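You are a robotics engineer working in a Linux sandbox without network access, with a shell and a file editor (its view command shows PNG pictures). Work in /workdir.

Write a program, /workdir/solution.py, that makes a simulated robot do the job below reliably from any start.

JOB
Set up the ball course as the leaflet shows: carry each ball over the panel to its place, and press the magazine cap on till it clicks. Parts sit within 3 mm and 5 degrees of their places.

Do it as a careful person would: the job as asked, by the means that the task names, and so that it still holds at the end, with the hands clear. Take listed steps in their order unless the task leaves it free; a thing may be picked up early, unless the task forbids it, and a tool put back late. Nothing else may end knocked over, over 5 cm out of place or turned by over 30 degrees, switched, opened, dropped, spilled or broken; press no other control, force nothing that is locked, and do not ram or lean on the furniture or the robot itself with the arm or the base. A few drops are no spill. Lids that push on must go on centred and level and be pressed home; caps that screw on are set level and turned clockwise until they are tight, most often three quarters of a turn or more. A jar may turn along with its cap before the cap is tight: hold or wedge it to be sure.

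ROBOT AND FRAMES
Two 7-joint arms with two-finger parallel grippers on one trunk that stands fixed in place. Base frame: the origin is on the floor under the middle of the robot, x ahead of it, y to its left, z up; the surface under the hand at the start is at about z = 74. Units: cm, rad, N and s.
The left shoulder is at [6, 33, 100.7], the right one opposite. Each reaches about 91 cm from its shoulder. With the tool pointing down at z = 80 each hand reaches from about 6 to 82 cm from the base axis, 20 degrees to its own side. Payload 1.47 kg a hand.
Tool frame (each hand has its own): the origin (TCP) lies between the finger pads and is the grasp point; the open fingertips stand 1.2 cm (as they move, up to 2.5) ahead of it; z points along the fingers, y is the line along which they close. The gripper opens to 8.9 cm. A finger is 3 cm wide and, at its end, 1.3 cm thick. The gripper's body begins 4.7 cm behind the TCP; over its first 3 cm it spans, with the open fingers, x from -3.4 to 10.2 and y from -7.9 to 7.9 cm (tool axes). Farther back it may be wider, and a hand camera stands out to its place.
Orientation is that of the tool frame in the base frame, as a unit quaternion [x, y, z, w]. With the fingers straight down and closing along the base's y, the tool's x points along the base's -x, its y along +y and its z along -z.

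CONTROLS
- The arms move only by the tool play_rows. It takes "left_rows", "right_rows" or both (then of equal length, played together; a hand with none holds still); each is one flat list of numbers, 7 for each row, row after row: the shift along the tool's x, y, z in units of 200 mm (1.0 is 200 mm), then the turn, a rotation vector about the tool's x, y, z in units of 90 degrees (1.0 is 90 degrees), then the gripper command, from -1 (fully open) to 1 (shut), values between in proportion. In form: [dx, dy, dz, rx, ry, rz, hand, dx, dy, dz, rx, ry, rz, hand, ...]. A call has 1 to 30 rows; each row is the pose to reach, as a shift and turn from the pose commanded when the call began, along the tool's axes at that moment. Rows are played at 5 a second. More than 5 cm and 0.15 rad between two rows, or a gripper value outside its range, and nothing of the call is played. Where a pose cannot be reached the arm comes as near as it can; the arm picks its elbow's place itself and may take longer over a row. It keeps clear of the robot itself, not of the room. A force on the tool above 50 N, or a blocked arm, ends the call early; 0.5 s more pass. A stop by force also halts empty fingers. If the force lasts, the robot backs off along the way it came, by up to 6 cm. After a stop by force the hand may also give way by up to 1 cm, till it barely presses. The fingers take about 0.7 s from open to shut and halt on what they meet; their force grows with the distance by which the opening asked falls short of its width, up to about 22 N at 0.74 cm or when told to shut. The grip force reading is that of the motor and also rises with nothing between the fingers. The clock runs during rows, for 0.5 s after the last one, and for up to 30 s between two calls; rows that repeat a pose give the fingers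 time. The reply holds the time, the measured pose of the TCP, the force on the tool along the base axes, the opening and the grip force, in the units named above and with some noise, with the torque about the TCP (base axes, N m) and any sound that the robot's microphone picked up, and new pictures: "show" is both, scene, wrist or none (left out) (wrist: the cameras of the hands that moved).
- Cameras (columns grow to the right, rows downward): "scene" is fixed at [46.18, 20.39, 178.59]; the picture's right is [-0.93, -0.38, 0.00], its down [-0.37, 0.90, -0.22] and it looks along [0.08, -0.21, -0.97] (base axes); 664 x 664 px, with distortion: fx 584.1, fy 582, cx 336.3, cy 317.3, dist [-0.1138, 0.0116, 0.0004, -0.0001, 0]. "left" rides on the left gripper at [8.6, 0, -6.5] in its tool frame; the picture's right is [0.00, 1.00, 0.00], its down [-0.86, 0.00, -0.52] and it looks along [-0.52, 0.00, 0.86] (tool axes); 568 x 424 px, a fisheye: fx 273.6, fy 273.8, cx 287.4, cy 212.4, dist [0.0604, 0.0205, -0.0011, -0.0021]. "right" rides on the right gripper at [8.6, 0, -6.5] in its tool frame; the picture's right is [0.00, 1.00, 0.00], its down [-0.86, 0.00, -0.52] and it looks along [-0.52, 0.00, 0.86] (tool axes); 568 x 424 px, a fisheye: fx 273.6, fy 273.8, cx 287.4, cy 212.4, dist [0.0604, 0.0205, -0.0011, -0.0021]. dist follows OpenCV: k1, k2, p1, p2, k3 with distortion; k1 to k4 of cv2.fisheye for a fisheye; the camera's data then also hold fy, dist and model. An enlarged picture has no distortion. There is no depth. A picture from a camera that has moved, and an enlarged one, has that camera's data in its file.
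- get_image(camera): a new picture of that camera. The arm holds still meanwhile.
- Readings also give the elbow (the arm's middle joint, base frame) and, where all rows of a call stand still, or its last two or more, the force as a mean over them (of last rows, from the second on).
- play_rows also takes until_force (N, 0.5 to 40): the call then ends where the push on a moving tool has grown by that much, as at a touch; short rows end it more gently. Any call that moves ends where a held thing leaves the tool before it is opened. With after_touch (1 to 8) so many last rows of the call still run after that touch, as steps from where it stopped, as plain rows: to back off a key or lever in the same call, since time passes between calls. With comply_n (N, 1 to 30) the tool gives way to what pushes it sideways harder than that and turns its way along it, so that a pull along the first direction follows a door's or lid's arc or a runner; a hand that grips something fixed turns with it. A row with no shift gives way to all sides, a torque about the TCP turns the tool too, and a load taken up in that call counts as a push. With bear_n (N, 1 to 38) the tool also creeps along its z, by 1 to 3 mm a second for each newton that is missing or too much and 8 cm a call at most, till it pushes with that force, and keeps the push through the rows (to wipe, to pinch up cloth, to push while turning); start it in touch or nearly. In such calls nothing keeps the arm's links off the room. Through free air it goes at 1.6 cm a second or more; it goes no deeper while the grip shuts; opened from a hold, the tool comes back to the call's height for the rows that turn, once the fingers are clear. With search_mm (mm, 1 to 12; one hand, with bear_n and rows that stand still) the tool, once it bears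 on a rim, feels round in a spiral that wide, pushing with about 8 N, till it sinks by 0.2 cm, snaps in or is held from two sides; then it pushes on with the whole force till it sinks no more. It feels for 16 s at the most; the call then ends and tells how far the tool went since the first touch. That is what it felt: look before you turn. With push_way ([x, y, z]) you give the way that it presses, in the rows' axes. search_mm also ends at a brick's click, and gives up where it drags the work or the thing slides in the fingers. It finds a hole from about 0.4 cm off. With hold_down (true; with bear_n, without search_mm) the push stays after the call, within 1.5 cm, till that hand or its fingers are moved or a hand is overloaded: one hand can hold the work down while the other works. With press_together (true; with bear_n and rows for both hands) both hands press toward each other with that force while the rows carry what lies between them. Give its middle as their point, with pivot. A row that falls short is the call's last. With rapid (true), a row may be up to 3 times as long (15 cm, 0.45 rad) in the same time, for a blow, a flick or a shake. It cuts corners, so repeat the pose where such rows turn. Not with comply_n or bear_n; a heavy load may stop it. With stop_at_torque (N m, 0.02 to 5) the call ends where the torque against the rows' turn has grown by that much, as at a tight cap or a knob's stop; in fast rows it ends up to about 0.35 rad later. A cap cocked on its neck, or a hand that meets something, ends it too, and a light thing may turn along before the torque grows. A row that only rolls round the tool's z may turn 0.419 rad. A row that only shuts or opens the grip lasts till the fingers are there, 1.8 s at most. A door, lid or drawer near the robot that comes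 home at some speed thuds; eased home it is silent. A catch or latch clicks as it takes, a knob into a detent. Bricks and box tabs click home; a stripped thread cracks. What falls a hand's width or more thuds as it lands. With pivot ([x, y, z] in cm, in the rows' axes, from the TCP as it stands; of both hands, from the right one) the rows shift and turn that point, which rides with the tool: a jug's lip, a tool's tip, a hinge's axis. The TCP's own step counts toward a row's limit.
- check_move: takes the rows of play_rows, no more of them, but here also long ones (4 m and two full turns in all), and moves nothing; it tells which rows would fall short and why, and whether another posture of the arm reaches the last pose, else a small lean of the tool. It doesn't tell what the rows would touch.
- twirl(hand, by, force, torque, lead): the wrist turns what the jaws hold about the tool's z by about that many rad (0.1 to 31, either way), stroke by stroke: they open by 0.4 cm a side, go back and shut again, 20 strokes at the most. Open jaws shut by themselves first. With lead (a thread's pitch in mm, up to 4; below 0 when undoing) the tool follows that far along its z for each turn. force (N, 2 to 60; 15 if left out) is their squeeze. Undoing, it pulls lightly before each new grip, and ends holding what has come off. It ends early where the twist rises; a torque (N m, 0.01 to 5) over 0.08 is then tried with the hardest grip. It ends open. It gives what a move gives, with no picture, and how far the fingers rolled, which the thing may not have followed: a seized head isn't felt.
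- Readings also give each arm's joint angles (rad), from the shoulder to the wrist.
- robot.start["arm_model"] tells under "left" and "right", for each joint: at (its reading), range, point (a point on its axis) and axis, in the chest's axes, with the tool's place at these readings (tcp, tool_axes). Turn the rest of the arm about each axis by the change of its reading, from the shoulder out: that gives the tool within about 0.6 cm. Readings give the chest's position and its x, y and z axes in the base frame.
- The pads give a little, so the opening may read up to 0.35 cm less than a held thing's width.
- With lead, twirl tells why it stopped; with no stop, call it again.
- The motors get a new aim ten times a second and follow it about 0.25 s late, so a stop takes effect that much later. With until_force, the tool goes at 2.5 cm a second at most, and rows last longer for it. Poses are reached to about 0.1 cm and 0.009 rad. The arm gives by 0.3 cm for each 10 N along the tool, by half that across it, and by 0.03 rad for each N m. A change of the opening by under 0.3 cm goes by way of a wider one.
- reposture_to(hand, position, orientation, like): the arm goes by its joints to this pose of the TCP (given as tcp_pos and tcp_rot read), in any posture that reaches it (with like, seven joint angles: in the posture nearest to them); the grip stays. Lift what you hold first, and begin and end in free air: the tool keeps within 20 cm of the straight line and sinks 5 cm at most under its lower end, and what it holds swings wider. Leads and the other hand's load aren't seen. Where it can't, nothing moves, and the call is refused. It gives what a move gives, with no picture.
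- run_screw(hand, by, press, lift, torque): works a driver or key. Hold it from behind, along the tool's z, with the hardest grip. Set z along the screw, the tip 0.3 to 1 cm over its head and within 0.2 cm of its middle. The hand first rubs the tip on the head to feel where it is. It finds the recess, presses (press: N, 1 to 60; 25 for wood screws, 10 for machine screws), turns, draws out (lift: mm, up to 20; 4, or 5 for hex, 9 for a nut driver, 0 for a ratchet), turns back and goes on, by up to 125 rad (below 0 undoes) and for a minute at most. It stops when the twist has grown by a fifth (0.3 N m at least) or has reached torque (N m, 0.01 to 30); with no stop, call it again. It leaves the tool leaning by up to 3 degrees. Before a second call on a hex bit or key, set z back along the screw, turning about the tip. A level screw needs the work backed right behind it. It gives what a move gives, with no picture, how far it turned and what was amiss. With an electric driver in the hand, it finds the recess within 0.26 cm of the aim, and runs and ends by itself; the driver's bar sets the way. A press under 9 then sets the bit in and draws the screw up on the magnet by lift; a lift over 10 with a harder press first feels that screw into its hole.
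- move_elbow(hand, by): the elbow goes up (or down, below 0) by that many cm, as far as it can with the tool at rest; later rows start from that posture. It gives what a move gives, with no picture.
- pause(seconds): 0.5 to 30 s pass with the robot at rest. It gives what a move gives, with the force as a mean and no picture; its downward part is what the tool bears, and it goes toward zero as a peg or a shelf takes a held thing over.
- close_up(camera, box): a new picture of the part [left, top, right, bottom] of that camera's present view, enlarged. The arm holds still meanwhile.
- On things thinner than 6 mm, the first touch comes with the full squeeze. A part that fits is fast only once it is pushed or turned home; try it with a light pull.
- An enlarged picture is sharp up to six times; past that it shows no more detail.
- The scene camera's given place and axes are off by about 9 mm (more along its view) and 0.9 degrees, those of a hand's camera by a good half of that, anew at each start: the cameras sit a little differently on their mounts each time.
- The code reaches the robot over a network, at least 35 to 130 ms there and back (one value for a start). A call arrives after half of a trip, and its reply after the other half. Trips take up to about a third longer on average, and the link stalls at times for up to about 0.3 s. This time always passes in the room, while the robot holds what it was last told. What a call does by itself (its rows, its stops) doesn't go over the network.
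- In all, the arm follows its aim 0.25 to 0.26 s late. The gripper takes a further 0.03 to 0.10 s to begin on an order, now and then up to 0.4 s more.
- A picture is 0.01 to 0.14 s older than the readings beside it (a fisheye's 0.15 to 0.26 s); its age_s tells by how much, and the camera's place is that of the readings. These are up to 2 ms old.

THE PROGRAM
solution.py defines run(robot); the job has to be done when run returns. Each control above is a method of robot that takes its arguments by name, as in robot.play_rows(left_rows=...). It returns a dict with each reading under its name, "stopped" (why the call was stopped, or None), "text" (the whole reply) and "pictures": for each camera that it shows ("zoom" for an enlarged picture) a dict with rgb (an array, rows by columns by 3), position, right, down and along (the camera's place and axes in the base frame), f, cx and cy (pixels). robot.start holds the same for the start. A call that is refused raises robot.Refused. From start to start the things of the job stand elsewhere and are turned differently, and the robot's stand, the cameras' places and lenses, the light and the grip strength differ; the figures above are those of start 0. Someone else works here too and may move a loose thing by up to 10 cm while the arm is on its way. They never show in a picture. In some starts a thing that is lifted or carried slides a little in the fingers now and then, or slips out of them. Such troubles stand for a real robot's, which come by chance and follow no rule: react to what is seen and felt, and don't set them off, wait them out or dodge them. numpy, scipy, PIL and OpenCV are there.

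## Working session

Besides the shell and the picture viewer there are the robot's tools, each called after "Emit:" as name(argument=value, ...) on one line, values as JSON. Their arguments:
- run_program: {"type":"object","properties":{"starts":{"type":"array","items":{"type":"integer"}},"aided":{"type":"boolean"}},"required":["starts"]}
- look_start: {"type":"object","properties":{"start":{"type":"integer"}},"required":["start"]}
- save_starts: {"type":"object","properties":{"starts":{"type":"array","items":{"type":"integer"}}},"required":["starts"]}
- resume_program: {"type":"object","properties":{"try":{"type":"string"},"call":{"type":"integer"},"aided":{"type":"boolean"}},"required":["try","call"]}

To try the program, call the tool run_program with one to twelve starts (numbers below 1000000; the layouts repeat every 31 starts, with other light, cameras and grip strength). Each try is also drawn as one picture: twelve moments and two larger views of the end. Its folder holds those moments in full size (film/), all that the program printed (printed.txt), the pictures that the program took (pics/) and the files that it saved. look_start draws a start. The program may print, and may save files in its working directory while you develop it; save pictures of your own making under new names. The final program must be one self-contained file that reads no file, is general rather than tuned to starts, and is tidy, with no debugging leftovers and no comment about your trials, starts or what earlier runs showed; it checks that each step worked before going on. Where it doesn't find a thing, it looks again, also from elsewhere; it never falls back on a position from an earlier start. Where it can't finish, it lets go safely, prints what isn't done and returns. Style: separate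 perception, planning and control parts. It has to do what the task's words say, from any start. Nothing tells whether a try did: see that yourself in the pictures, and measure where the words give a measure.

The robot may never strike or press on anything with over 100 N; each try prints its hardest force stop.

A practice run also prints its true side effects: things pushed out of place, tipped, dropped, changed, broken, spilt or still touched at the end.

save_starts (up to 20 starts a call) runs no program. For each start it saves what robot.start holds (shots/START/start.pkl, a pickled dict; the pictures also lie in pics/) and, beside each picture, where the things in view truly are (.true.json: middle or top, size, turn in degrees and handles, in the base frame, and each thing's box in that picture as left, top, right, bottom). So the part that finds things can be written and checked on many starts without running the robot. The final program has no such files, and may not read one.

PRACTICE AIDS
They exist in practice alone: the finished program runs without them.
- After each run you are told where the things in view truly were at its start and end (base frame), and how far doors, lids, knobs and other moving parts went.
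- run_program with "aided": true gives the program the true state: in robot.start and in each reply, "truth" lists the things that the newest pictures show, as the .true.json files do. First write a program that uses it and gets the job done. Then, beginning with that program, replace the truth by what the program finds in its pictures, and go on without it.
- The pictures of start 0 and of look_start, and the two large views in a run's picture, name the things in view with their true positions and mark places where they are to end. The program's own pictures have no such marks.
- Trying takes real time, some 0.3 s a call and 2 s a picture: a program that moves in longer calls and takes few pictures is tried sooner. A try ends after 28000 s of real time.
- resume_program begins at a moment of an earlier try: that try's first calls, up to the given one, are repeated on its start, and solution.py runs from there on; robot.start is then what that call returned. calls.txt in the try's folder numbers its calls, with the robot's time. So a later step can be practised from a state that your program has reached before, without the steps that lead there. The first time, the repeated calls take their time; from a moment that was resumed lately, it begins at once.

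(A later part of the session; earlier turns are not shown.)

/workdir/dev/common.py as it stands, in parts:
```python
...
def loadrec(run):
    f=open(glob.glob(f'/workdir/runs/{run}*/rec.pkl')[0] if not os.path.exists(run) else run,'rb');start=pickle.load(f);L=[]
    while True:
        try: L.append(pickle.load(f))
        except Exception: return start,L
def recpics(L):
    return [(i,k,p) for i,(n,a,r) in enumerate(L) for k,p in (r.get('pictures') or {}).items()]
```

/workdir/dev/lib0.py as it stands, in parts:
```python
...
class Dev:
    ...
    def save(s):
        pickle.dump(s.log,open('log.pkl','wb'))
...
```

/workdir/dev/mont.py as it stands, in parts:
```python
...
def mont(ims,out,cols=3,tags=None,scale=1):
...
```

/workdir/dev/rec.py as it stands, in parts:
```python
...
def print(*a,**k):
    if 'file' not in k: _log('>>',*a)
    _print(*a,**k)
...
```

```bash
cd /workdir; cat runs/012_start93/dev.log | cut -c1-200 | sed -n 1,170p
```

```text
 22  23    ex leaflet 9v 0.76 0.69 [ 0.4 -1.6  0. ] [ -0.  -0. -25.] at [90.04 -0.64 74.  ]
 22  23    ex binder 9v 0.84 0.46 [2.6 1.9 0. ] [-0.  0.  8.] at [ 87.76 -57.29  74.  ]
 22  23    ex ball rack 9v 0.72 0.95 [-0.3 -0.3 -0. ] [  0.  -0. -34.] at [ 61.47 -28.51  74.  ]
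 22  23    ex hurdle plate 9v 0.75 0.74 [-5.7  3.5  0. ] [ 0.  0. 20.] at [47.43  8.37 74.8 ]
 22  23    ex parts rack 9v 0.72 0.55 [ -2.4 140.4   0. ] [   1.    0. 3140.] at [47.33 15.4  74.  ]
 22  23    ex tube 9v 0.74 0.64 [21.4  6.3  0. ] [   0.    0. -738.] at [66.14 31.15 74.  ]
 22  23    ex tall stand 9v 0.84 0.86 [-0.1  8.1 -0. ] [  0.   0. -62.] at [52.99 34.33 74.  ]
 22  23    ex short stand 9v 0.15 0.20 [-19.2 -18.8   0. ] [ 0. -0. -4.] at [49.58 20.64 74.  ]
 22  23    ex short stand 9v 0.16 0.67 [-3.2 18.4  0. ] [-0.  0. 42.] at [52.68 35.35 74.  ]
 22  23    ex short stand 9v 0.08 0.43 [  2.9 -19.1  -0. ] [-0. -0. -1.] at [ 49.29 -67.89  74.  ]
 22  23    ex short stand 9v 0.10 0.44 [  1.5 -17.8  -0. ] [-0.  0. -0.] at [ 45.65 -67.76  74.  ]
 22  23    ex short stand 9v 0.68 1.43 [ 1.7  1.2 -8. ] [ 0.  0. -6.] at [50.33 23.23 74.77]
 22  23    ex cap 9v 0.91 1.00 [ 0.6 -1.3  0. ] [   -0.     0. -1032.] at [82.06 22.39 74.  ]
 22  23    ex black ball 9v 0.97 0.79 [-1.1  1.1  0. ] [   -0.    -0. -1701.] at [ 47.39 -15.87  75.9 ]
 22  23    ex white ball 9v 0.95 0.95 [-0.3  1.7  0. ] [  -0.   -0. 1290.] at [ 83.47 -13.81  75.9 ]
 22  23    ex red ball 9v 0.67 0.98 [-1.4 -3.   0. ] [  0.   0. 829.] at [ 54.86 -17.29  75.9 ]
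 22  23    ex orange ball 9v 0.95 0.83 [ 2.1 -4.4  0. ] [   0.    0. 1308.] at [ 60.72 -44.42  75.9 ]
 22  23    ex green ball 9v 0.87 0.99 [-0.8 -2.6  0. ] [   -0.    -0. -1941.] at [47.92 -4.25 75.9 ]
 22  23 PLAN hurdle plate right 0.6 [47.  8. 83. 91. 10.  0.] [65.  0. 85.  0. 10. -0.]
 24  47    ex hurdle plate 1v 0.80 0.70 [ 0.1 -0.2 -0. ] [ 0. -0.  0.] at [47.44  8.35 74.8 ]
 24  47    ex black ball 1v 0.71 0.00 [-0.4 -1.3 -0. ] [ -0.   0. 466.] at [ 47.35 -16.    75.9 ]
 24  47    ex short stand 1v 0.60 1.47 [-0.4  0.4 -0. ] [ 0.  0. -1.] at [50.29 23.26 74.77]
 24  47    ex green ball 1v 0.70 0.70 [ 0.1  1.3 -0. ] [  -0.   -0. -365.] at [47.93 -4.11 75.9 ]
 26  49    ex hurdle plate 1vz 0.91 0.76 [ 0.3  0.1 -0.2] [ 8.  0. -1.] at [47.46  8.36 74.78]
 31  60    ex hurdle plate 1vz 0.89 0.49 [-2.4 -0.2 -2.4] [ 0. -2.  3.] at [65.08 -0.05 83.19]
 31  60   grip [-1.55  0.02  8.05] [-2.8  0.2  1.9] [ 1.  2. -3.] open 0.61
 36  72   over [0.  0.3 2.5] F [ 0.7  0.1 -0.2]
 37  74   over [-0.1  0.  -2.4] F [-4.2 -2.9  5.3]
 40  78    ex hurdle plate 1vz 1.00 0.73 [-1.4 -0.1 -2.5] [-2. 13. -3.] at [65.36  0.01 76.75]
 40  78   confirm hurdle plate True
 40  78 PLAN tube left 0.0 [66. 31. 85. -2. -0.  0.] [ 65.  12.  89. -20.   0.  -0.]
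 43  83    ex tube 1v 0.84 1.15 [ 0.2 -0.5 -0. ] [ -0.  -0. -41.] at [66.16 31.1  74.  ]
 43  83    ex short stand 1v 0.77 0.95 [ 0.2  0.  -0. ] [ 0.  0. -3.] at [50.34 23.23 74.77]
 43  83    ex tall stand 1v 0.94 1.17 [ 0.2 -0.3 -0. ] [  0.   0. 104.] at [53.02 34.3  74.  ]
 45  85    ex tube 1vz 0.68 1.33 [-1.2 -0.6 -0.1] [ -4.   5. 158.] at [66.04 31.04 73.99]
 50  95    ex tube 1vz 0.57 0.62 [-4.   1.2  0.9] [ 4. 15.  0.] at [64.98 11.7  82.29]
 50  95   grip [-0.42  0.02 11.01] [-4.2  0.2 -0.9] [ -1. -16.  -0.] open 4.67
 53 101    call play_rows None stopped in row 10 (left hand): the force on the tool changed by as much as was asked; the 
 53 101   over [ 1.1 -0.3 21.3] F [-0.5  0.4  0.4]
 53 101   over [ 1.1 -0.3 21.3] F [-0.5  0.4  0.4]
 55 102    ex tube 1vz 0.71 0.63 [ 2.8 -0.3  0.9] [  2. -16.  -0.] at [65.77 11.56 81.38]
 55 102   grip [-0.14 -0.05 10.93] [ 2.8 -0.7 -0.9] [ 7. 14.  0.] open 4.67
 61 111   over [0.5 0.1 3.8] F [-0.6 -0.8  0.5]
 62 113    call play_rows None stopped in row 7 (left hand): the force on the tool changed by as much as was asked; the c
 62 113   over [0.8 0.4 0.9] F [ 0.  -0.5  0.2]
 65 116    ex tube 1vz 0.76 0.88 [0.5 0.2 1.1] [-1.  1. -0.] at [65.55 11.54 77.71]
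 65 116   confirm tube True
 65 116 PLAN black ball left 1.2 [ 47. -16.  77. -50.  -0.   0.] [ 66.  12.  93. -20.  -0.  -0.]
 67 119    ex black ball 1v 1.00 0.73 [-0.  -0.1 -0. ] [   0.   -0. 1074.] at [ 47.38 -15.88  75.9 ]
 67 119    ex red ball 1v 1.00 0.94 [ 0.2  0.9 -0. ] [  0.  -0. 506.] at [ 54.88 -17.19  75.9 ]
 67 119    ex green ball 1v 1.00 1.00 [ 0.9  0.9 -0. ] [  -0.   -0. 1244.] at [48.01 -4.16 75.9 ]
 69 121    ex black ball 1vz 0.98 1.00 [ 0.1  0.5 -0. ] [ -0.  -1. 434.] at [ 47.39 -15.83  75.9 ]
 74 131    ex black ball 1vz 0.89 0.83 [-0.  -0.   0.2] [-0. -1. -0.] at [65.71 11.41 94.46]
 74 131   grip [-0.    0.    1.49] [-0.   0.  -0.2] [-0.  1.  0.] open 3.77
 78 138   over [0.2 0.3 0.1] F [ 0.1  0.4 -0.9]
 79 139    call play_rows thud 
 81 141    ex black ball 1vz 0.83 -0.15 [-0.2  0.6 -2. ] [-0.  0.  1.] at [65.53 11.61 79.4 ]
 81 141   confirm black ball True
 81 141 PLAN white ball right 3.6 [ 83. -14.  77.  10.  32.   0.] [65. 11. 93. 40. 25.  0.]
 84 147    ex white ball 1v 1.00 0.85 [0.3 0.5 0. ] [-0. -0.  0.] at [ 83.5  -13.76  75.9 ]
 86 149    ex white ball 1vz 1.00 0.81 [-1.3 -0.2  0.1] [-0. -0.  6.] at [ 83.37 -13.78  75.91]
 91 159    ex white ball 1vz 0.51 0.31 [ -3.   -2.5 -18.8] [-0.  0.  0.] at [65.21 11.35 92.51]
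 91 159   grip [-1.15 -0.    3.05] [-11.5  -0.   15.4] [-0. -0. -0.] open 3.78
 93 161    ex white ball 1vz 0.48 0.63 [ -2.5  -2.2 -16.2] [ 2. -2.  0.] at [65.36 11.28 92.71]
 93 161   grip [-2.13  0.01  4.38] [-9.8  0.1 13.3] [0. 2. 0.] open 3.78
 95 163    ex white ball 1vz 0.44 0.57 [-0.  -0.1  0.7] [ 1. -1. -0.] at [65.52 11.58 94.49]
 95 163   grip [-2.11  0.01  4.31] [ 0.3  0.  -0.7] [0. 2. 0.] open 3.78
 98 169   over [-0.5  0.9  0. ] F [0.2 0.2 0.5]
101 172    ex white ball 1vz 0.60 0.10 [-0.2 -1.7  4.9] [ 3. -3.  0.] at [65.53 11.38 83.89]
101 172   confirm white ball True
101 172 PLAN red ball left 3.0 [ 55. -17.  77.  10.  12.   0.] [ 66.  12.  93. -20.  -0.  -0.]
104 179    ex red ball 1v 0.92 1.00 [ 0.5  1.3 -0. ] [  -0.   -0. -500.] at [ 54.91 -17.15  75.9 ]
104 179    ex green ball 1v 0.54 1.00 [ 0.6  1.  -0. ] [  0.  -0. 423.] at [47.98 -4.15 75.9 ]
106 182    ex red ball 1vz 0.96 1.00 [-0.4 -0.3  0.1] [ -0.   0. -52.] at [ 54.86 -17.18  75.91]
111 191    ex red ball 1vz 0.92 0.87 [-0.4  0.1 -0.3] [-0. -1.  0.] at [65.53 11.56 94.17]
111 191   grip [-0.04  0.01  1.54] [-0.4  0.1  0.3] [ 0.  1. -0.] open 3.77
115 198   over [-0.5  0.4  0.2] F [ 0.1 -0.4  0.1]
118 201    ex red ball 1vz 0.52 0.87 [-5.1  2.  -8.5] [-0.  1.  2.] at [65.05 11.76 86.35]
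118 201   confirm red ball False
118 201 >> Setback: the red ball does not show at its place.
126 208    ex red ball 4v 0.22 0.45 [-5.1  0.3  0. ] [  0.  -0. -14.] at [67.99  7.05 78.9 ]
126 208    ex red ball 4v 0.13 0.40 [-3.1  2.6 -0. ] [ 0. -0.  0.] at [69.19 26.27 75.9 ]
126 208    ex red ball 4v 0.00 0.22 [0. 0. 0.] [0. 0. 0.] at [109.5   -2.98  75.9 ]
126 208    ex red ball 4v 0.00 0.19 [0. 0. 0.] [0. 0. 0.] at [109.5   14.52  75.9 ]
126 208    ex cap 4v 0.81 1.00 [0.5 0.5 0. ] [  -0.    0. -849.] at [82.11 22.44 74.  ]
126 208    ex short stand 4v 0.65 1.64 [ 0.1  0.6 -0. ] [0. 0. 0.] at [50.34 23.29 74.77]
126 208    ex tall stand 4v 0.77 0.56 [-0.1  0.1  0. ] [  0.   0. 358.] at [52.99 34.34 74.  ]
126 208    ex orange ball 4v 0.46 0.81 [ 0.4  0.1 -0. ] [  -0.    0. 2180.] at [ 60.76 -44.41  75.9 ]
126 208    ex orange ball 4v 0.35 0.81 [-2.5 -4.2 -0. ] [  -0.    0. 2323.] at [ 60.76 -44.4   75.9 ]
126 208    ex green ball 4v 0.59 0.61 [-0.5  0.2  0. ] [  -0.   -0. -247.] at [47.87 -4.22 75.9 ]
126 208    ex green ball 4v 0.57 0.54 [-1.3  2.5  0. ] [  -0.   -0. -190.] at [47.87 -4.23 75.9 ]
130 216    ex red ball 6v 0.14 0.29 [-5.2 -0.1 -0. ] [  0.   0. -20.] at [67.98  7.01 78.9 ]
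130 216    ex red ball 6v 0.08 0.21 [-2.1 -8.1 -0. ] [0. 0. 1.] at [69.29 25.21 75.9 ]
130 216    ex red ball 6v 0.00 0.23 [0. 0. 0.] [0. 0. 0.] at [110.5    8.02  75.9 ]
130 216    ex red ball 6v 0.08 0.18 [1.2 4.5 0. ] [-0.  0.  1.] at [65.12 20.47 75.9 ]
134 223    ex red ball 8v 0.20 0.23 [-2.2 -6.7 -0. ] [0. 0. 4.] at [65.28 15.34 78.9 ]
134 223    ex red ball 8v 0.06 0.18 [-2.1 -8.1 -0. ] [0. 0. 1.] at [69.29 25.21 75.9 ]
134 223    ex red ball 8v 0.12 0.22 [-5.3 -0.7 -0. ] [  0.   0. -11.] at [67.97  6.95 78.9 ]
134 223    ex red ball 8v 0.00 0.15 [0. 0. 0.] [0. 0. 0.] at [110.5    7.02  75.9 ]
136 228    ex red ball 9v 0.17 0.19 [-7.  -1.7 -0. ] [-0.  0.  7.] at [65.3  15.35 78.9 ]
136 228    ex red ball 9v 0.05 0.16 [-2.1 -8.1 -0. ] [0. 0. 1.] at [69.29 25.21 75.9 ]
136 228    ex red ball 9v 0.11 0.19 [-5.3 -0.7 -0. ] [  0.   0. -18.] at [67.97  6.95 78.9 ]
136 228    ex red ball 9v 0.00 0.13 [0. 0. 0.] [0. 0. 0.] at [110.5    7.02  75.9 ]
136 228 >> Setback: the red ball was not found.
144 236    ex red ball 4v 0.20 0.48 [ 5.2 -4.5  0. ] [ 0.  0. -9.] at [68.02  7.07 78.9 ]
144 236    ex red ball 4v 0.14 0.42 [-2.6  2.7 -0. ] [ 0.  0. -1.] at [69.24 26.29 75.9 ]
144 236    ex red ball 4v 0.00 0.26 [0. 0. 0.] [0. 0. 0.] at [109.5   -3.48  75.9 ]
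144 236    ex red ball 4v 0.00 0.26 [0. 0. 0.] [0. 0. 0.] at [109.5   -3.48  75.9 ]
144 236    ex cap 4v 0.82 1.00 [-0.2  0.   0. ] [  -0.    0. -517.] at [82.09 22.44 74.  ]
144 236    ex short stand 4v 0.64 1.64 [-0.2 -0.3 -0. ] [0. 0. 7.] at [50.31 23.26 74.77]
144 236    ex tall stand 4v 0.85 0.61 [-0.1 -0.1 -0. ] [   0.    0. -115.] at [52.97 34.33 74.  ]
144 236    ex orange ball 4v 0.86 0.73 [ 0.   0.4 -0. ] [  -0.    0. 1710.] at [ 60.76 -44.36  75.9 ]
144 236    ex green ball 4v 0.56 0.50 [0.1 0.2 0. ] [-0. -0. -1.] at [47.88 -4.2  75.9 ]
144 236    ex green ball 4v 0.54 0.50 [-6.2 -2.3  0. ] [  0.  -0. 166.] at [47.88 -4.21 75.9 ]
148 243    ex red ball 6v 0.13 0.32 [-0.6 -4.8 -0. ] [  0.   0. -12.] at [67.94  7.04 78.9 ]
148 243    ex red ball 6v 0.09 0.23 [-2.9 -3.9  0. ] [-0.  0. -9.] at [68.72 25.63 75.9 ]
148 243    ex red ball 6v 0.00 0.21 [0. 0. 0.] [0. 0. 0.] at [111.     7.52  75.9 ]
148 243    ex red ball 6v 0.10 0.17 [-3.9  4.1 -0. ] [-0.  0.  2.] at [65.11 20.42 75.9 ]
152 251    ex red ball 8v 0.16 0.24 [-0.2 -7.1 -0. ] [0. 0. 4.] at [65.48 15.31 78.9 ]
152 251    ex red ball 8v 0.06 0.19 [-2.9 -3.9  0. ] [-0.  0. -9.] at [68.72 25.63 75.9 ]
152 251    ex red ball 8v 0.13 0.23 [-5.8 -0.3 -0. ] [  0.   0. -19.] at [67.92  6.99 78.9 ]
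152 251    ex red ball 8v 0.00 0.17 [0. 0. 0.] [0. 0. 0.] at [111.     7.02  75.9 ]
154 255    ex red ball 9v 0.17 0.19 [-7. -2. -0.] [-0.  0. 25.] at [65.31 15.32 78.9 ]
154 255    ex red ball 9v 0.06 0.17 [-2.9 -3.9  0. ] [-0.  0. -9.] at [68.72 25.63 75.9 ]
154 255    ex red ball 9v 0.12 0.20 [-5.9 -0.2 -0. ] [  0.   0. -25.] at [67.91  7.   78.9 ]
154 255    ex red ball 9v 0.00 0.14 [0. 0. 0.] [0. 0. 0.] at [111.     7.02  75.9 ]
154 255 >> Setback: the red ball was not found.
162 263    ex red ball 4v 0.20 0.47 [ 5.7 -4.3  0. ] [ -0.   0. -25.] at [68.07  7.09 78.9 ]
162 263    ex red ball 4v 0.12 0.43 [-3.4  2.5 -0. ] [ 0. -0. -1.] at [69.16 26.27 75.9 ]
162 263    ex red ball 4v 0.00 0.26 [0. 0. 0.] [0. 0. 0.] at [109.5   -2.48  75.9 ]
162 263    ex red ball 4v 0.00 0.16 [0. 0. 0.] [0. 0. 0.] at [109.    15.02  75.9 ]
162 263    ex cap 4v 0.86 1.00 [ 0.  -0.4  0. ] [-0.  0. 21.] at [82.09 22.4  74.  ]
162 263    ex short stand 4v 0.61 1.64 [ 0.2 -0.1 -0. ] [0. 0. 0.] at [50.34 23.25 74.77]
162 263    ex tall stand 4v 0.77 0.53 [0. 0. 0.] [ 0.  0. 13.] at [52.98 34.34 74.  ]
162 263    ex orange ball 4v 1.00 0.80 [-0.1  0.  -0. ] [  -0.    0. 1816.] at [ 60.75 -44.36  75.9 ]
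162 263    ex green ball 4v 0.65 0.50 [0.2 0.3 0. ] [  -0.   -0. -194.] at [47.9  -4.17 75.9 ]
166 273    ex red ball 6v 0.14 0.30 [-4.9  0.2 -0. ] [  0.   0. -16.] at [68.01  7.04 78.9 ]
166 273    ex red ball 6v 0.08 0.28 [-3.2  2.2 -0. ] [ 0. -0. -0.] at [69.18 26.24 75.9 ]
166 273    ex red ball 6v 0.00 0.24 [0. 0. 0.] [0. 0. 0.] at [110.5    8.02  75.9 ]
166 273    ex red ball 6v 0.11 0.18 [2.  5.5 0. ] [-0. -0. -3.] at [65.2  20.57 75.9 ]
170 280    ex red ball 8v 0.19 0.25 [-1.4 -1.7 -0. ] [-0.  0. 76.] at [65.36 15.35 78.9 ]
170 280    ex red ball 8v 0.06 0.24 [-3.2  2.2 -0. ] [ 0. -0. -0.] at [69.18 26.24 75.9 ]
170 280    ex red ball 8v 0.13 0.21 [-4.7 -0.7 -0. ] [  0.   0. -10.] at [68.03  6.95 78.9 ]
170 280    ex red ball 8v 0.00 0.15 [0. 0. 0.] [0. 0. 0.] at [110.5    7.02  75.9 ]
172 284    ex red ball 9v 0.16 0.22 [-6.3 -1.6 -0. ] [-0.  0. 65.] at [65.37 15.36 78.9 ]
172 284    ex red ball 9v 0.05 0.21 [-3.2  2.2 -0. ] [ 0. -0. -0.] at [69.18 26.24 75.9 ]
172 284    ex red ball 9v 0.11 0.19 [-4.8 -0.7 -0. ] [  0.   0. -15.] at [68.02  6.95 78.9 ]
172 284    ex red ball 9v 0.00 0.12 [0. 0. 0.] [0. 0. 0.] at [110.5    7.02  75.9 ]
172 284 >> Setback: the red ball was not found.
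180 293    ex red ball 4v 0.17 0.45 [-2.5 -4.   0. ] [ 0. -0. -2.] at [68.25  7.12 78.9 ]
180 293    ex red ball 4v 0.15 0.42 [-2.9  0.4 -0. ] [ 0. -0.  2.] at [69.21 26.06 75.9 ]
180 293    ex red ball 4v 0.00 0.27 [0. 0. 0.] [0. 0. 0.] at [109.5   -3.48  75.9 ]
180 293    ex red ball 4v 0.00 0.20 [0. 0. 0.] [0. 0. 0.] at [109.5   14.52  75.9 ]
180 293    ex cap 4v 0.81 1.00 [0.2 0.3 0. ] [-0.  0. -2.] at [82.11 22.43 74.  ]
180 293    ex short stand 4v 0.61 1.63 [-0.1 -0.2 -0. ] [0. 0. 2.] at [50.33 23.23 74.77]
180 293    ex tall stand 4v 0.78 0.65 [-0.  -0.2  0. ] [ 0.  0. 20.] at [52.97 34.32 74.  ]
180 293    ex orange ball 4v 0.50 0.82 [-0.  -0.2 -0. ] [  -0.    0. 2241.] at [ 60.75 -44.38  75.9 ]
180 293    ex orange ball 4v 0.34 0.81 [ 2.5 -4.  -0. ] [  -0.    0. 2335.] at [ 60.75 -44.38  75.9 ]
180 293    ex green ball 4v 0.58 0.49 [-0.  -0.1  0. ] [  -0.   -0. -254.] at [47.9  -4.18 75.9 ]
180 293    ex green ball 4v 0.59 0.49 [-6.1 -2.   0. ] [  -0.   -0. -283.] at [47.89 -4.18 75.9 ]
184 301    ex red ball 6v 0.10 0.30 [-2.5 -4.   0. ] [ 0. -0. -2.] at [68.25  7.12 78.9 ]
184 301    ex red ball 6v 0.08 0.26 [-3.1 -5.1  0. ] [ 0. -0. -5.] at [69.19 25.51 75.9 ]
184 301    ex red ball 6v 0.00 0.19 [0. 0. 0.] [0. 0. 0.] at [111.     7.52  75.9 ]
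184 301    ex red ball 6v 0.09 0.18 [-6.2  0.2  0. ] [-0.  0.  2.] at [64.88 20.54 75.9 ]
188 308    ex red ball 8v 0.17 0.25 [-2.6 -6.7 -0. ] [-0.  0.  8.] at [65.24 15.35 78.9 ]
188 308    ex red ball 8v 0.06 0.22 [-3.1 -5.1  0. ] [ 0. -0. -5.] at [69.19 25.51 75.9 ]
188 308    ex red ball 8v 0.08 0.21 [-4.1 -5.5 -0. ] [  0.   0. -19.] at [68.09  6.97 78.9 ]
188 308    ex red ball 8v 0.00 0.18 [0. 0. 0.] [0. 0. 0.] at [111.     7.02  75.9 ]
190 312    ex red ball 9v 0.15 0.21 [-6.9 -1.8 -0. ] [-0.  0.  5.] at [65.31 15.34 78.9 ]
190 312    ex red ball 9v 0.05 0.19 [-3.1 -5.1  0. ] [ 0. -0. -5.] at [69.19 25.51 75.9 ]
```

```bash
cd /workdir; cat runs/012_start94/dev.log | cut -c1-200 | sed -n 18,90p; ls runs/012_start94 runs/012_start94/film
```

```text
 24  47    ex hurdle plate 1v 0.90 0.90 [ 0.1  0.  -0. ] [ 0.  0. -5.] at [40.03  4.86 74.8 ]
 26  48    ex hurdle plate 1vz 0.83 0.90 [ 0.2 -0.8 -0.2] [ 3. -1.  5.] at [40.05  4.78 74.78]
 31  59    ex hurdle plate 1vz 1.00 0.94 [-0.9 -0.2  1.1] [ 1.  2. -1.] at [55.38 -4.96 83.59]
 31  59   grip [-0.09  0.02  7.85] [-0.9  0.2 -1.1] [ 1. -2.  1.] open 0.61
 37  73   over [0.7 0.  4. ] F [0.4 0.9 0. ]
 38  75    call play_rows None stopped in row 7 (right hand): the force on the tool changed by as much as was asked; the 
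 38  75   over [ 0.7 -0.2  0.4] F [-0.9  0.   0.5]
 41  78    ex hurdle plate 1vz 0.91 0.90 [-2.1 -0.1 -2.7] [ 3. 15.  1.] at [55.32 -4.99 76.73]
 41  78   confirm hurdle plate False
 41  78 >> Setback: the hurdle plate does not show at its place.
 49  85    ex hurdle plate 4v 0.31 0.70 [-4.3 -5.5  0. ] [0. 0. 2.] at [55.6  -5.52 77.8 ]
 49  85    ex hurdle plate 4v 0.09 0.23 [ 0.   0.1 -0. ] [ -0.   0. -96.] at [ 80.53 -22.97  74.8 ]
 49  85    ex tube 4v 0.77 0.96 [ 0.  -0.5 -0. ] [ 0. -0.  4.] at [78.43 20.86 74.  ]
 49  85    ex black ball 4v 1.00 0.77 [0.4 0.2 0. ] [   -0.    -0. -1639.] at [ 37.28 -22.83  75.9 ]
 49  85    ex white ball 4v 0.94 0.94 [0.2 0.1 0. ] [  0.  -0. 495.] at [41.38 -7.29 75.9 ]
 49  85    ex red ball 4v 0.35 1.00 [-1.   0.7  0. ] [  -0.   -0. 2524.] at [ 67.7  -18.87  75.9 ]
 49  85    ex red ball 4v 0.90 1.00 [1.5 0.9 0. ] [  -0.    0. 2185.] at [ 67.68 -18.88  75.9 ]
 49  85    ex cap 4v 0.70 1.00 [-0.4  0.5  0. ] [   -0.     0. -1745.] at [56.15 28.25 74.  ]
 49  85    ex short stand 4v 0.76 1.36 [ 0.1 -0.1 -0. ] [  0.  -0. 591.] at [73.95 -0.15 74.  ]
 49  85    ex tall stand 4v 0.77 0.91 [ 0.3 -0.  -0. ] [   0.   -0. -664.] at [58.54 20.07 74.  ]
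 49  85    ex orange ball 4v 0.00 1.00 [-0.1 -0.1 -0. ] [  -0.    0. 2704.] at [ 45.64 -47.03  75.9 ]
 49  85    ex orange ball 4v 0.41 1.00 [ 2.  -0.2 -0. ] [  -0.    0. 2516.] at [ 45.73 -47.    75.9 ]
 49  85    ex green ball 4v 0.30 0.99 [0.3 1.1 0. ] [    0.     0. -1517.] at [ 47.26 -32.68  76.4 ]
 49  85    ex green ball 4v 0.35 0.99 [2.4 3.  0. ] [    0.     0. -1097.] at [ 47.26 -32.68  76.4 ]
 53  95    ex hurdle plate 6v 0.26 0.83 [ 4.6 -0.4 -0. ] [0. 0. 5.] at [55.49 -5.02 77.8 ]
 53  95    ex green ball 6v 0.83 0.99 [-2.6  2.3  0. ] [   0.    0. 1683.] at [ 47.26 -32.75  76.4 ]
 57 102    ex hurdle plate 8v 0.32 0.88 [-4.8 -0.1 -0. ] [0. 0. 1.] at [55.54 -4.99 77.8 ]
 59 107    ex hurdle plate 9v 0.39 0.89 [-5.3 -0.3 -0. ] [0. 0. 0.] at [55.49 -5.   77.8 ]
 59 107 >> Setback: the hurdle plate was not found.
 67 115    ex hurdle plate 4v 0.32 0.72 [-4.8  6.1  0. ] [-0.  0. -4.] at [55.55 -4.37 77.8 ]
 67 115    ex hurdle plate 4v 0.09 0.13 [17.9  1.5 -0. ] [  0.  -0. -16.] at [ 83.82 -22.33  74.8 ]
 67 115    ex tube 4v 0.78 0.94 [ 0.1  0.3 -0. ] [   0.   -0. -765.] at [78.44 20.89 74.  ]
 67 115    ex black ball 4v 0.99 0.80 [-0.1 -0.1  0. ] [    0.    -0. -1661.] at [ 37.27 -22.83  75.9 ]
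 67 115    ex white ball 4v 0.79 0.88 [-0.2 -0.1  0. ] [  0.  -0. 208.] at [41.37 -7.3  75.9 ]
 67 115    ex red ball 4v 0.84 1.00 [0.5 0.4 0. ] [  -0.    0. -642.] at [ 67.72 -18.85  75.9 ]
 67 115    ex cap 4v 0.71 1.00 [0.2 0.4 0. ] [   -0.     0. -1747.] at [56.16 28.29 74.  ]
 67 115    ex short stand 4v 0.77 1.30 [-0.1  0.  -0. ] [   0.   -0. -116.] at [73.94 -0.15 74.  ]
 67 115    ex tall stand 4v 0.76 0.95 [-0.   0.1 -0. ] [ 0. -0. 74.] at [58.53 20.09 74.  ]
 67 115    ex orange ball 4v 0.79 1.00 [ 0.  -0.4 -0. ] [   0.    0. 1822.] at [ 45.73 -47.04  75.9 ]
 67 115    ex green ball 4v 0.74 0.99 [-0.2  0.7  0. ] [    0.     0. -1965.] at [ 47.24 -32.68  76.4 ]
 71 124    ex hurdle plate 6v 0.30 0.84 [-5.8 -0.3 -0. ] [ 0.  0. -1.] at [55.44 -5.   77.8 ]
 75 131    ex hurdle plate 8v 0.34 0.89 [-5.9  0.6 -0. ] [-0. -0. -3.] at [55.44 -4.91 77.8 ]
 77 135    ex hurdle plate 9v 0.39 0.91 [-6.   0.4 -0. ] [ 0. -0. -2.] at [55.43 -4.94 77.8 ]
 77 135 >> Setback: the hurdle plate was not found.
 85 143    ex hurdle plate 4v 0.31 0.70 [  1.2 -15.2  -0. ] [   -0.     0. -3034.] at [55.64 -5.49 77.8 ]
 85 143    ex hurdle plate 4v 0.11 0.14 [37.7  6.  -0. ] [  0.  -0. -35.] at [ 83.79 -22.37  74.8 ]
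 85 143    ex tube 4v 0.78 0.94 [-0.   0.2 -0. ] [  0.  -0. 694.] at [78.44 20.91 74.  ]
 85 143    ex black ball 4v 1.00 0.81 [0.  0.1 0. ] [    0.    -0. -1628.] at [ 37.27 -22.82  75.9 ]
 85 143    ex white ball 4v 0.80 0.97 [-0.1  0.   0. ] [  0.   0. 326.] at [41.36 -7.29 75.9 ]
 85 143    ex red ball 4v 0.89 1.00 [0.1 0.2 0. ] [    0.    -0. -2371.] at [ 67.73 -18.82  75.9 ]
 85 143    ex cap 4v 0.73 1.00 [-0.4  0.2  0. ] [   -0.     0. -1770.] at [56.12 28.31 74.  ]
 85 143    ex short stand 4v 0.77 1.38 [ 0.1  0.2 -0. ] [    0.    -0. -1068.] at [73.95 -0.13 74.  ]
 85 143    ex tall stand 4v 0.76 0.94 [-0.1  0.1 -0. ] [   0.   -0. -451.] at [58.53 20.1  74.  ]
 85 143    ex orange ball 4v 0.00 1.00 [-1.1  0.3 -0. ] [  -0.    0. 2658.] at [ 45.63 -47.01  75.9 ]
 85 143    ex orange ball 4v 0.00 1.00 [ 1.  -0.2 -0. ] [  -0.    0. 2626.] at [ 45.63 -47.    75.9 ]
 85 143    ex green ball 4v 0.56 0.98 [-0.1  0.1  0. ] [    0.     0. -1864.] at [ 47.23 -32.67  76.4 ]
 85 143    ex green ball 4v 0.53 0.99 [2.1 3.  0. ] [    0.     0. -1357.] at [ 47.24 -32.68  76.4 ]
 89 153    ex hurdle plate 6v 0.27 0.80 [-5.3 -0.3 -0. ] [0. 0. 1.] at [55.5 -5.  77.8]
 89 153    ex orange ball 6v 1.00 1.00 [-3.7 -0.1  0. ] [   0.    0. 1505.] at [ 45.66 -46.99  75.9 ]
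 93 161    ex hurdle plate 8v 0.36 0.88 [-5.5  0.4 -0. ] [ 0.  0. -2.] at [55.48 -4.94 77.8 ]
 95 165    ex hurdle plate 9v 0.42 0.89 [-5.6  0.2 -0. ] [0. 0. 0.] at [55.47 -4.96 77.8 ]
 95 165 PLAN hurdle plate right 0.0 [55. -5. 86.  0. -0.  0.] [56. -5. 85. -0. -0. -0.]
 97 170    ex hurdle plate 1v 0.38 0.90 [ 3.8 -0.3 -0. ] [  0.  -0. -14.] at [55.85 -4.99 77.8 ]
 97 170    ex hurdle plate 1v 0.38 0.90 [-6.3 -0.4 -0. ] [  0.  -0. -13.] at [55.85 -4.99 77.8 ]
 97 170    ex hurdle plate 1v 0.63 0.70 [ 42.7   1.5 -30. ] [ 0. -0.  1.] at [51.75 -4.8  74.8 ]
 97 170    ex black ball 1v 1.00 0.81 [-0.3 -0.8 -0. ] [  -0.   -0. -622.] at [ 37.24 -22.91  75.9 ]
 97 170    ex red ball 1v 1.00 0.99 [ 0.9 -0.6 -0. ] [  -0.    0. 1210.] at [ 67.82 -18.88  75.9 ]
 97 170 MOVED [hurdle plate]
 97 170 PLAN hurdle plate right 2.1 [52. -5. 83.  0.  0.  0.] [56. -5. 85. -0. -0. -0.]
 99 172    ex hurdle plate 1v 0.65 0.70 [11.5 -0.2  0. ] [-0. -0.  5.] at [52.89 -4.82 74.8 ]
 99 172    ex black ball 1v 1.00 0.74 [-0.9 -0.6 -0. ] [   -0.    -0. -1173.] at [ 37.19 -22.88  75.9 ]
101 174    ex hurdle plate 1vz 0.58 0.80 [-2.7 -1.3  0.1] [-7.  9. -4.] at [52.62 -4.96 74.81]
106 183    ex hurdle plate 1vz 0.55 0.72 [ 1.8  1.1 -0.3] [ 25. 198.   9.] at [55.72 -4.86 83.46]
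runs/012_start94:
calls.txt
dev.log
film
film.png
pics
printed.txt
rec.pkl
solution.py

runs/012_start94/film:
00_0s.png
01_24s.png
02_65s.png
03_92s.png
04_114s.png
05_136s.png
06_178s.png
07_228s.png
08_275s.png
09_322s.png
10_382s.png
11_417s.png
```

```bash
cd /workdir; cat dev/mont.py; cat > dev/showrec.py <<'E'
"""showrec.py run i j k ... : montage of the pictures of those calls (1-based numbers as in dev.log)"""
from common import *
run=sys.argv[1];start,L=loadrec(run)
ims=[]
for a in sys.argv[2:]:
    n,k,r=L[int(a)-1]
    for cam,p in (r.get('pictures') or {}).items():
        im=p['rgb'].copy();cv2.putText(im,f'{a} {cam}',(5,20),0,0.7,(255,0,255),2);ims.append(im)
print([i.shape for i in ims])
mont(ims)
E
cd dev; python3 showrec.py 012_start93 40 86 91 93 95 101 111 118 81
```

```text
import sys,pickle,numpy as np
from PIL import Image,ImageDraw
def mont(ims,out,cols=3,tags=None,scale=1):
    ims=[Image.fromarray(i) if isinstance(i,np.ndarray) else i for i in ims]
    if scale!=1: ims=[i.resize((int(i.width*scale),int(i.height*scale)),Image.LANCZOS) for i in ims]
    w=max(i.width for i in ims);h=max(i.height for i in ims)
    W=Image.new('RGB',(w*cols,h*((len(ims)+cols-1)//cols)))
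    for k,i in enumerate(ims):
        W.paste(i,((k%cols)*w,(k//cols)*h))
        if tags: ImageDraw.Draw(W).text(((k%cols)*w+3,(k//cols)*h+3),str(tags[k]),fill=(255,0,255))
    W.save(out)
if __name__=='__main__':
    L=pickle.load(open(sys.argv[1]+'/log.pkl','rb'))
    tags=sys.argv[2].split(',')
    E=[e for t in tags for e in L if e['tag']==t]
    mont([e['pic']['rgb'] for e in E],'/workdir/v/a.png',int(sys.argv[3]) if len(sys.argv)>3 else 3,[e['tag'] for e in E],float(sys.argv[4]) if len(sys.argv)>4 else 1)
[(568, 568, 3), (568, 568, 3), (568, 568, 3), (568, 568, 3), (568, 568, 3), (568, 568, 3), (568, 568, 3), (568, 568, 3), (568, 568, 3)]Traceback (most recent call last):
  File "/workdir/dev/showrec.py", line 10, in <module>
    mont(ims)
    ~~~~^^^^^
TypeError: mont() missing 1 required positional argument: 'out'
```

```bash
cd /workdir/dev; sed -i "s/^mont(ims)/mont(ims,'\/workdir\/v\/a.png',3,None,0.8)/" showrec.py; python3 showrec.py 012_start93 40 86 91 93 95 101 111 118 81
```

```text
[(568, 568, 3), (568, 568, 3), (568, 568, 3), (568, 568, 3), (568, 568, 3), (568, 568, 3), (568, 568, 3), (568, 568, 3), (568, 568, 3)]
```

View /workdir/v/a.png

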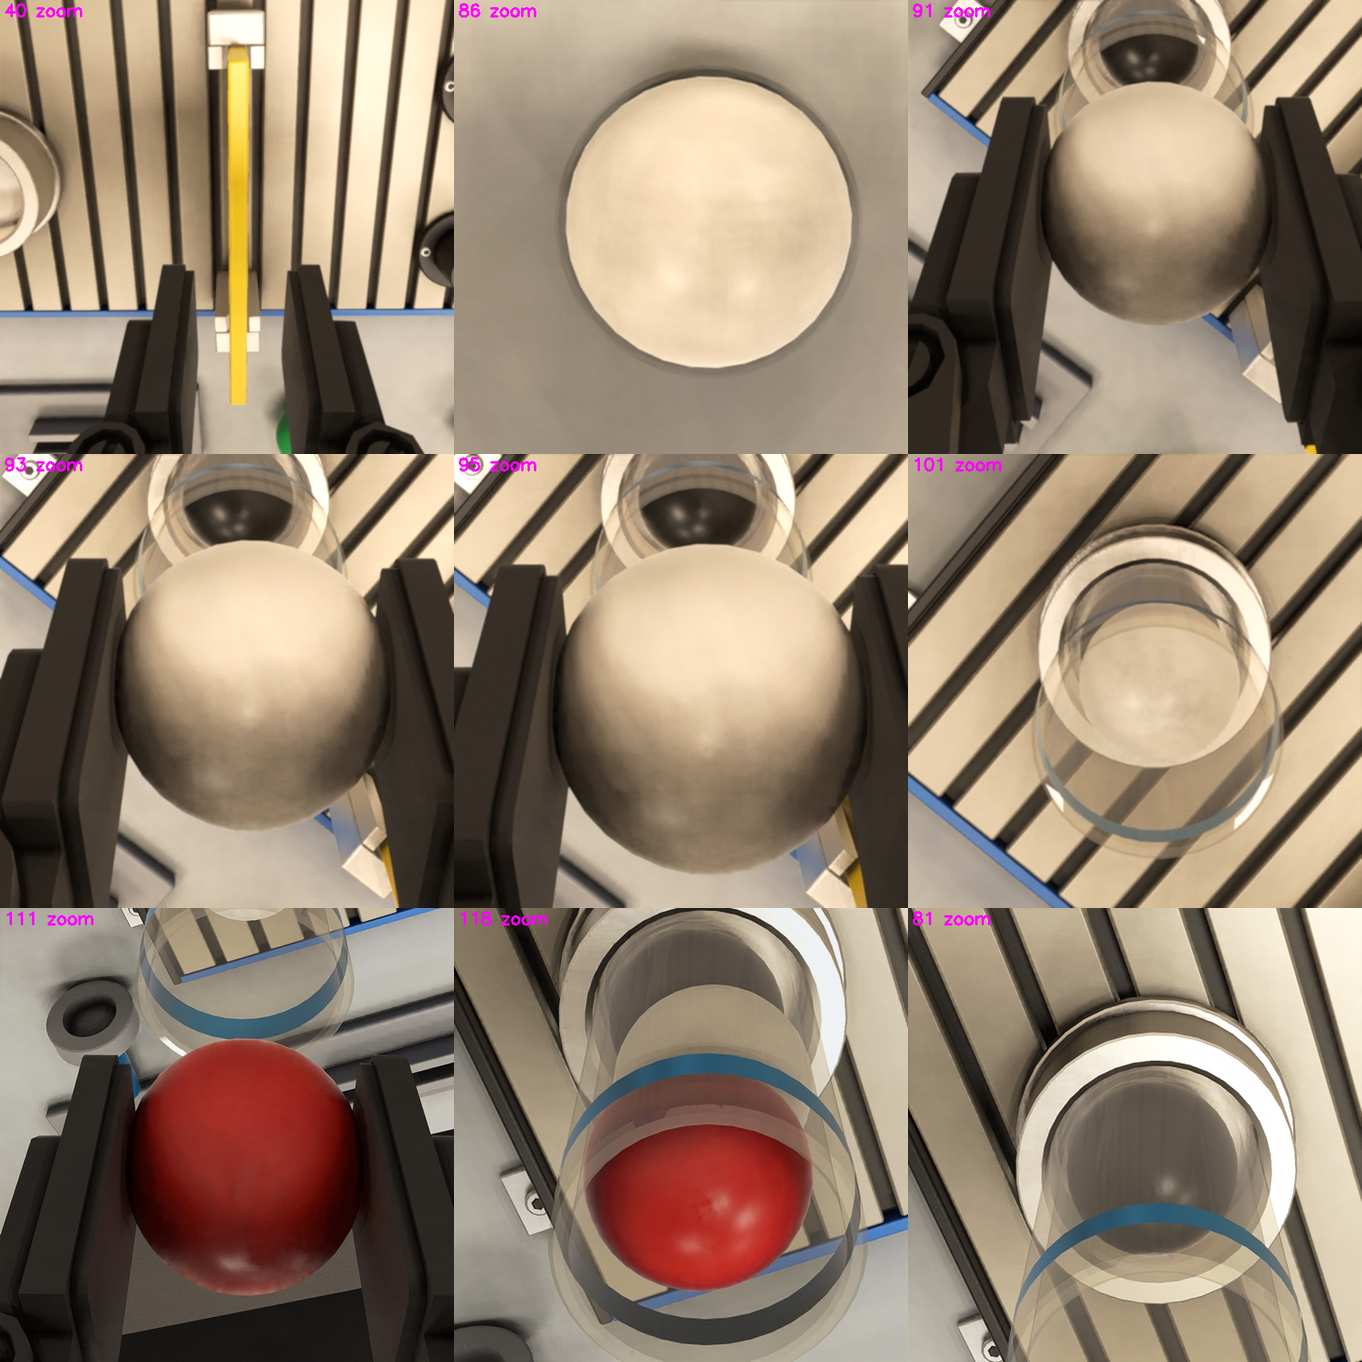

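```bash
cd /workdir/dev; python3 showrec.py 012_start93 26 31 40;  cp ../v/a.png ../v/b.png; python3 showrec.py 012_start94 26 31 41; python3 -c "
from PIL import Image
a=Image.open('/workdir/v/b.png');b=Image.open('/workdir/v/a.png');w=Image.new('RGB',(a.width,a.height*2));w.paste(a,(0,0));w.paste(b,(0,a.height));w.save('/workdir/v/a.png')"; cat ../runs/012_start94/calls.txt | sed -n 24,42p | cut -c1-200
```

```text
[(568, 568, 3), (568, 568, 3), (568, 568, 3)]
[(568, 568, 3), (568, 568, 3), (568, 568, 3)]
24 47.1 s get_image
25 48.8 s play_rows
26 48.9 s close_up
27 52.1 s play_rows
28 53.6 s play_rows
29 54.8 s play_rows
30 59.7 s play_rows
31 59.8 s close_up
32 61.6 s play_rows
33 62.6 s play_rows
34 64.1 s play_rows
35 65.1 s play_rows
36 71.0 s play_rows
37 73.0 s play_rows
38 75.2 s play_rows
39 76.4 s play_rows
40 78.7 s play_rows
41 78.8 s close_up
42 80.2 s play_rows
```

View /workdir/v/a.png

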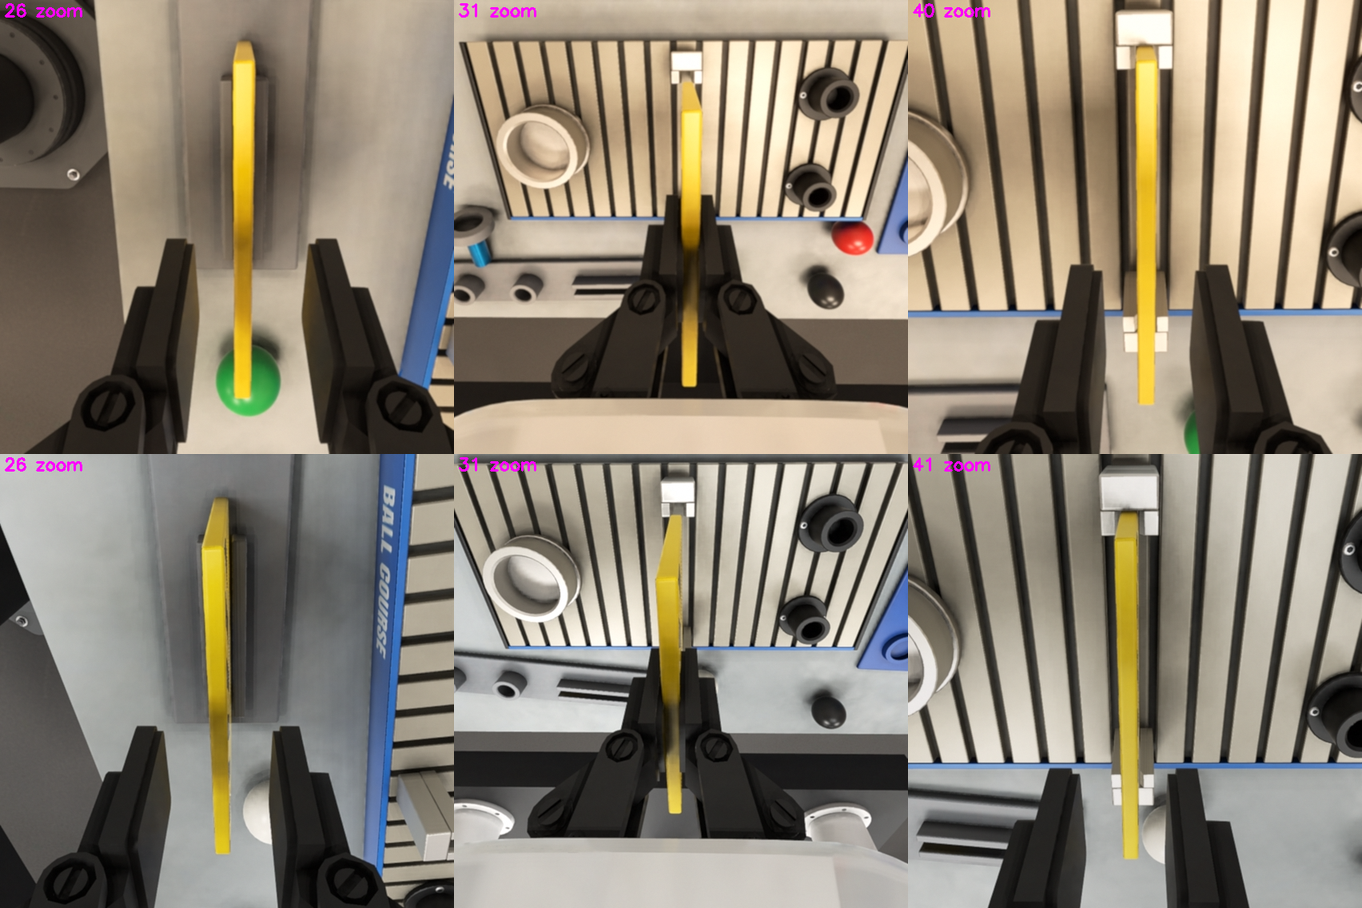

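```bash
cd /workdir/dev; cat > t8.py <<'E'
from common import *
start,L=loadrec('012_start93')
for i in (26,31,40,50,91):
    n,k,r=L[i-1];print(i,n,list(r.keys()) if i==26 else '')
    for t in r.get('truth',[])[:30]:
        if i==31 or t['name'] in ('x',) or any(w in t['name'] for w in ('hurdle','tube','magaz','plate')): print('   ',{a:b for a,b in t.items() if 'box' not in a})
E
python3 t8.py | cut -c1-260
```

```text
26 close_up ['stopped', 'text', '2.00 times; it has an f, cx and cy of its own', 'truth', 'pictures']
    {'name': 'magazine tube', 'centre': [66.1, 31.1, 80.1], 'size': [4.7, 4.7, 12.2], 'yaw': -91.0, 'tilt': 0, 'foot_top_z': [74.0, 86.2]}
    {'name': 'hurdle plate', 'centre': [47.5, 8.4, 79.0], 'size': [12.0, 0.6, 8.5], 'yaw': -89.0, 'tilt': 0, 'foot_top_z': [74.8, 83.3]}
    {'name': 'magazine cap', 'centre': [82.0, 22.3, 74.9], 'size': [5.5, 5.5, 1.8], 'yaw': 174.0, 'tilt': 0, 'foot_top_z': [74.0, 75.8]}
31 close_up 
    {'name': 'magazine tube', 'centre': [66.1, 31.1, 80.1], 'size': [4.7, 4.7, 12.2], 'yaw': -91.0, 'tilt': 0, 'foot_top_z': [74.0, 86.2]}
    {'name': 'tall ball stand', 'centre': [53.0, 34.3, 79.4], 'size': [4.2, 4.2, 10.8], 'yaw': -29.0, 'tilt': 0, 'foot_top_z': [74.0, 84.8]}
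    {'name': 'short ball stand', 'centre': [53.6, 22.7, 75.5], 'size': [4.2, 4.2, 6.8], 'yaw': 85.0, 'tilt': 77, 'foot_top_z': [72.0, 79.0]}
    {'name': 'hurdle plate', 'centre': [65.1, 0.0, 87.8], 'size': [12.0, 0.6, 8.5], 'yaw': -180.0, 'tilt': 0, 'foot_top_z': [83.5, 92.0]}
    {'name': 'practice ball', 'centre': [47.4, -15.9, 75.9], 'size': [3.8, 3.8, 3.8], 'yaw': 104.0, 'tilt': 0, 'foot_top_z': [74.0, 77.8]}
    {'name': 'practice ball', 'centre': [83.4, -13.8, 75.9], 'size': [3.8, 3.8, 3.8], 'yaw': -177.0, 'tilt': 0, 'foot_top_z': [74.0, 77.8]}
    {'name': 'practice ball', 'centre': [54.9, -17.2, 75.9], 'size': [3.8, 3.8, 3.8], 'yaw': 60.0, 'tilt': 0, 'foot_top_z': [74.0, 77.8]}
    {'name': 'practice ball', 'centre': [48.0, -4.2, 75.9], 'size': [3.8, 3.8, 3.8], 'yaw': 62.0, 'tilt': 0, 'foot_top_z': [74.0, 77.8]}
    {'name': 'practice ball', 'centre': [60.7, -44.3, 75.9], 'size': [3.8, 3.8, 3.8], 'yaw': 19.0, 'tilt': 0, 'foot_top_z': [74.0, 77.8]}
    {'name': 'magazine cap', 'centre': [82.0, 22.3, 74.9], 'size': [5.5, 5.5, 1.8], 'yaw': 174.0, 'tilt': 0, 'foot_top_z': [74.0, 75.8]}
    {'name': 'parts rack', 'centre': [47.3, 15.4, 75.3], 'size': [26.0, 6.0, 2.6], 'yaw': -89.0, 'tilt': 0, 'foot_top_z': [74.0, 76.6]}
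    {'name': 'ball rack', 'centre': [61.5, -28.5, 74.5], 'size': [13.6, 20.4, 1.1], 'yaw': -90.0, 'tilt': 0, 'foot_top_z': [74.0, 75.1]}
    {'name': 'leaflet', 'centre': [99.2, -0.2, 87.3], 'size': [42.0, 19.3, 26.5], 'yaw': -87.0, 'tilt': 0, 'foot_top_z': [74.0, 100.5]}
40 close_up 
    {'name': 'magazine tube', 'centre': [66.1, 31.1, 80.1], 'size': [4.7, 4.7, 12.2], 'yaw': -91.0, 'tilt': 0, 'foot_top_z': [74.0, 86.2]}
    {'name': 'hurdle plate', 'centre': [65.6, 0.0, 81.2], 'size': [12.0, 0.6, 8.5], 'yaw': 180.0, 'tilt': 0, 'foot_top_z': [77.0, 85.5]}
    {'name': 'magazine cap', 'centre': [82.0, 22.3, 74.9], 'size': [5.5, 5.5, 1.8], 'yaw': 174.0, 'tilt': 0, 'foot_top_z': [74.0, 75.8]}
50 close_up 
    {'name': 'magazine tube', 'centre': [65.3, 11.6, 88.4], 'size': [4.7, 4.7, 12.2], 'yaw': -108.0, 'tilt': 1, 'foot_top_z': [82.3, 94.5]}
    {'name': 'hurdle plate', 'centre': [65.6, 0.0, 81.2], 'size': [12.0, 0.6, 8.5], 'yaw': 180.0, 'tilt': 0, 'foot_top_z': [77.0, 85.5]}
    {'name': 'magazine cap', 'centre': [82.0, 22.3, 74.9], 'size': [5.5, 5.5, 1.8], 'yaw': 174.0, 'tilt': 0, 'foot_top_z': [74.0, 75.8]}
91 close_up 
    {'name': 'magazine tube', 'centre': [65.5, 11.6, 83.7], 'size': [4.7, 4.7, 12.2], 'yaw': -108.0, 'tilt': 0, 'foot_top_z': [77.6, 89.8]}
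    {'name': 'hurdle plate', 'centre': [65.6, 0.0, 81.2], 'size': [12.0, 0.6, 8.5], 'yaw': 180.0, 'tilt': 0, 'foot_top_z': [77.0, 85.5]}
    {'name': 'magazine cap', 'centre': [82.0, 22.3, 74.9], 'size': [5.5, 5.5, 1.8], 'yaw': 174.0, 'tilt': 0, 'foot_top_z': [74.0, 75.8]}
```

```bash
cd /workdir; ls v | head -40; cat runs/012_start93/printed.txt | tail -30 | cut -c1-300
```

```text
a.png
b.png
leaf.png
m0.png
m1.png
m2.png
m3.png
m4.png
m5.png
Setback: the red ball does not show at its place.
Setback: the red ball was not found.
Setback: the red ball was not found.
Setback: the red ball was not found.
Setback: the red ball was not found.
Setback: the red ball was not found.
Setback: the red ball was not found.
Setback: the red ball was not found.
Setback: the red ball was not found.
Setback: the red ball was not found.
Not done: red ball, cap, short stand, tall stand, orange ball, green ball
real 684 cpu 101
```

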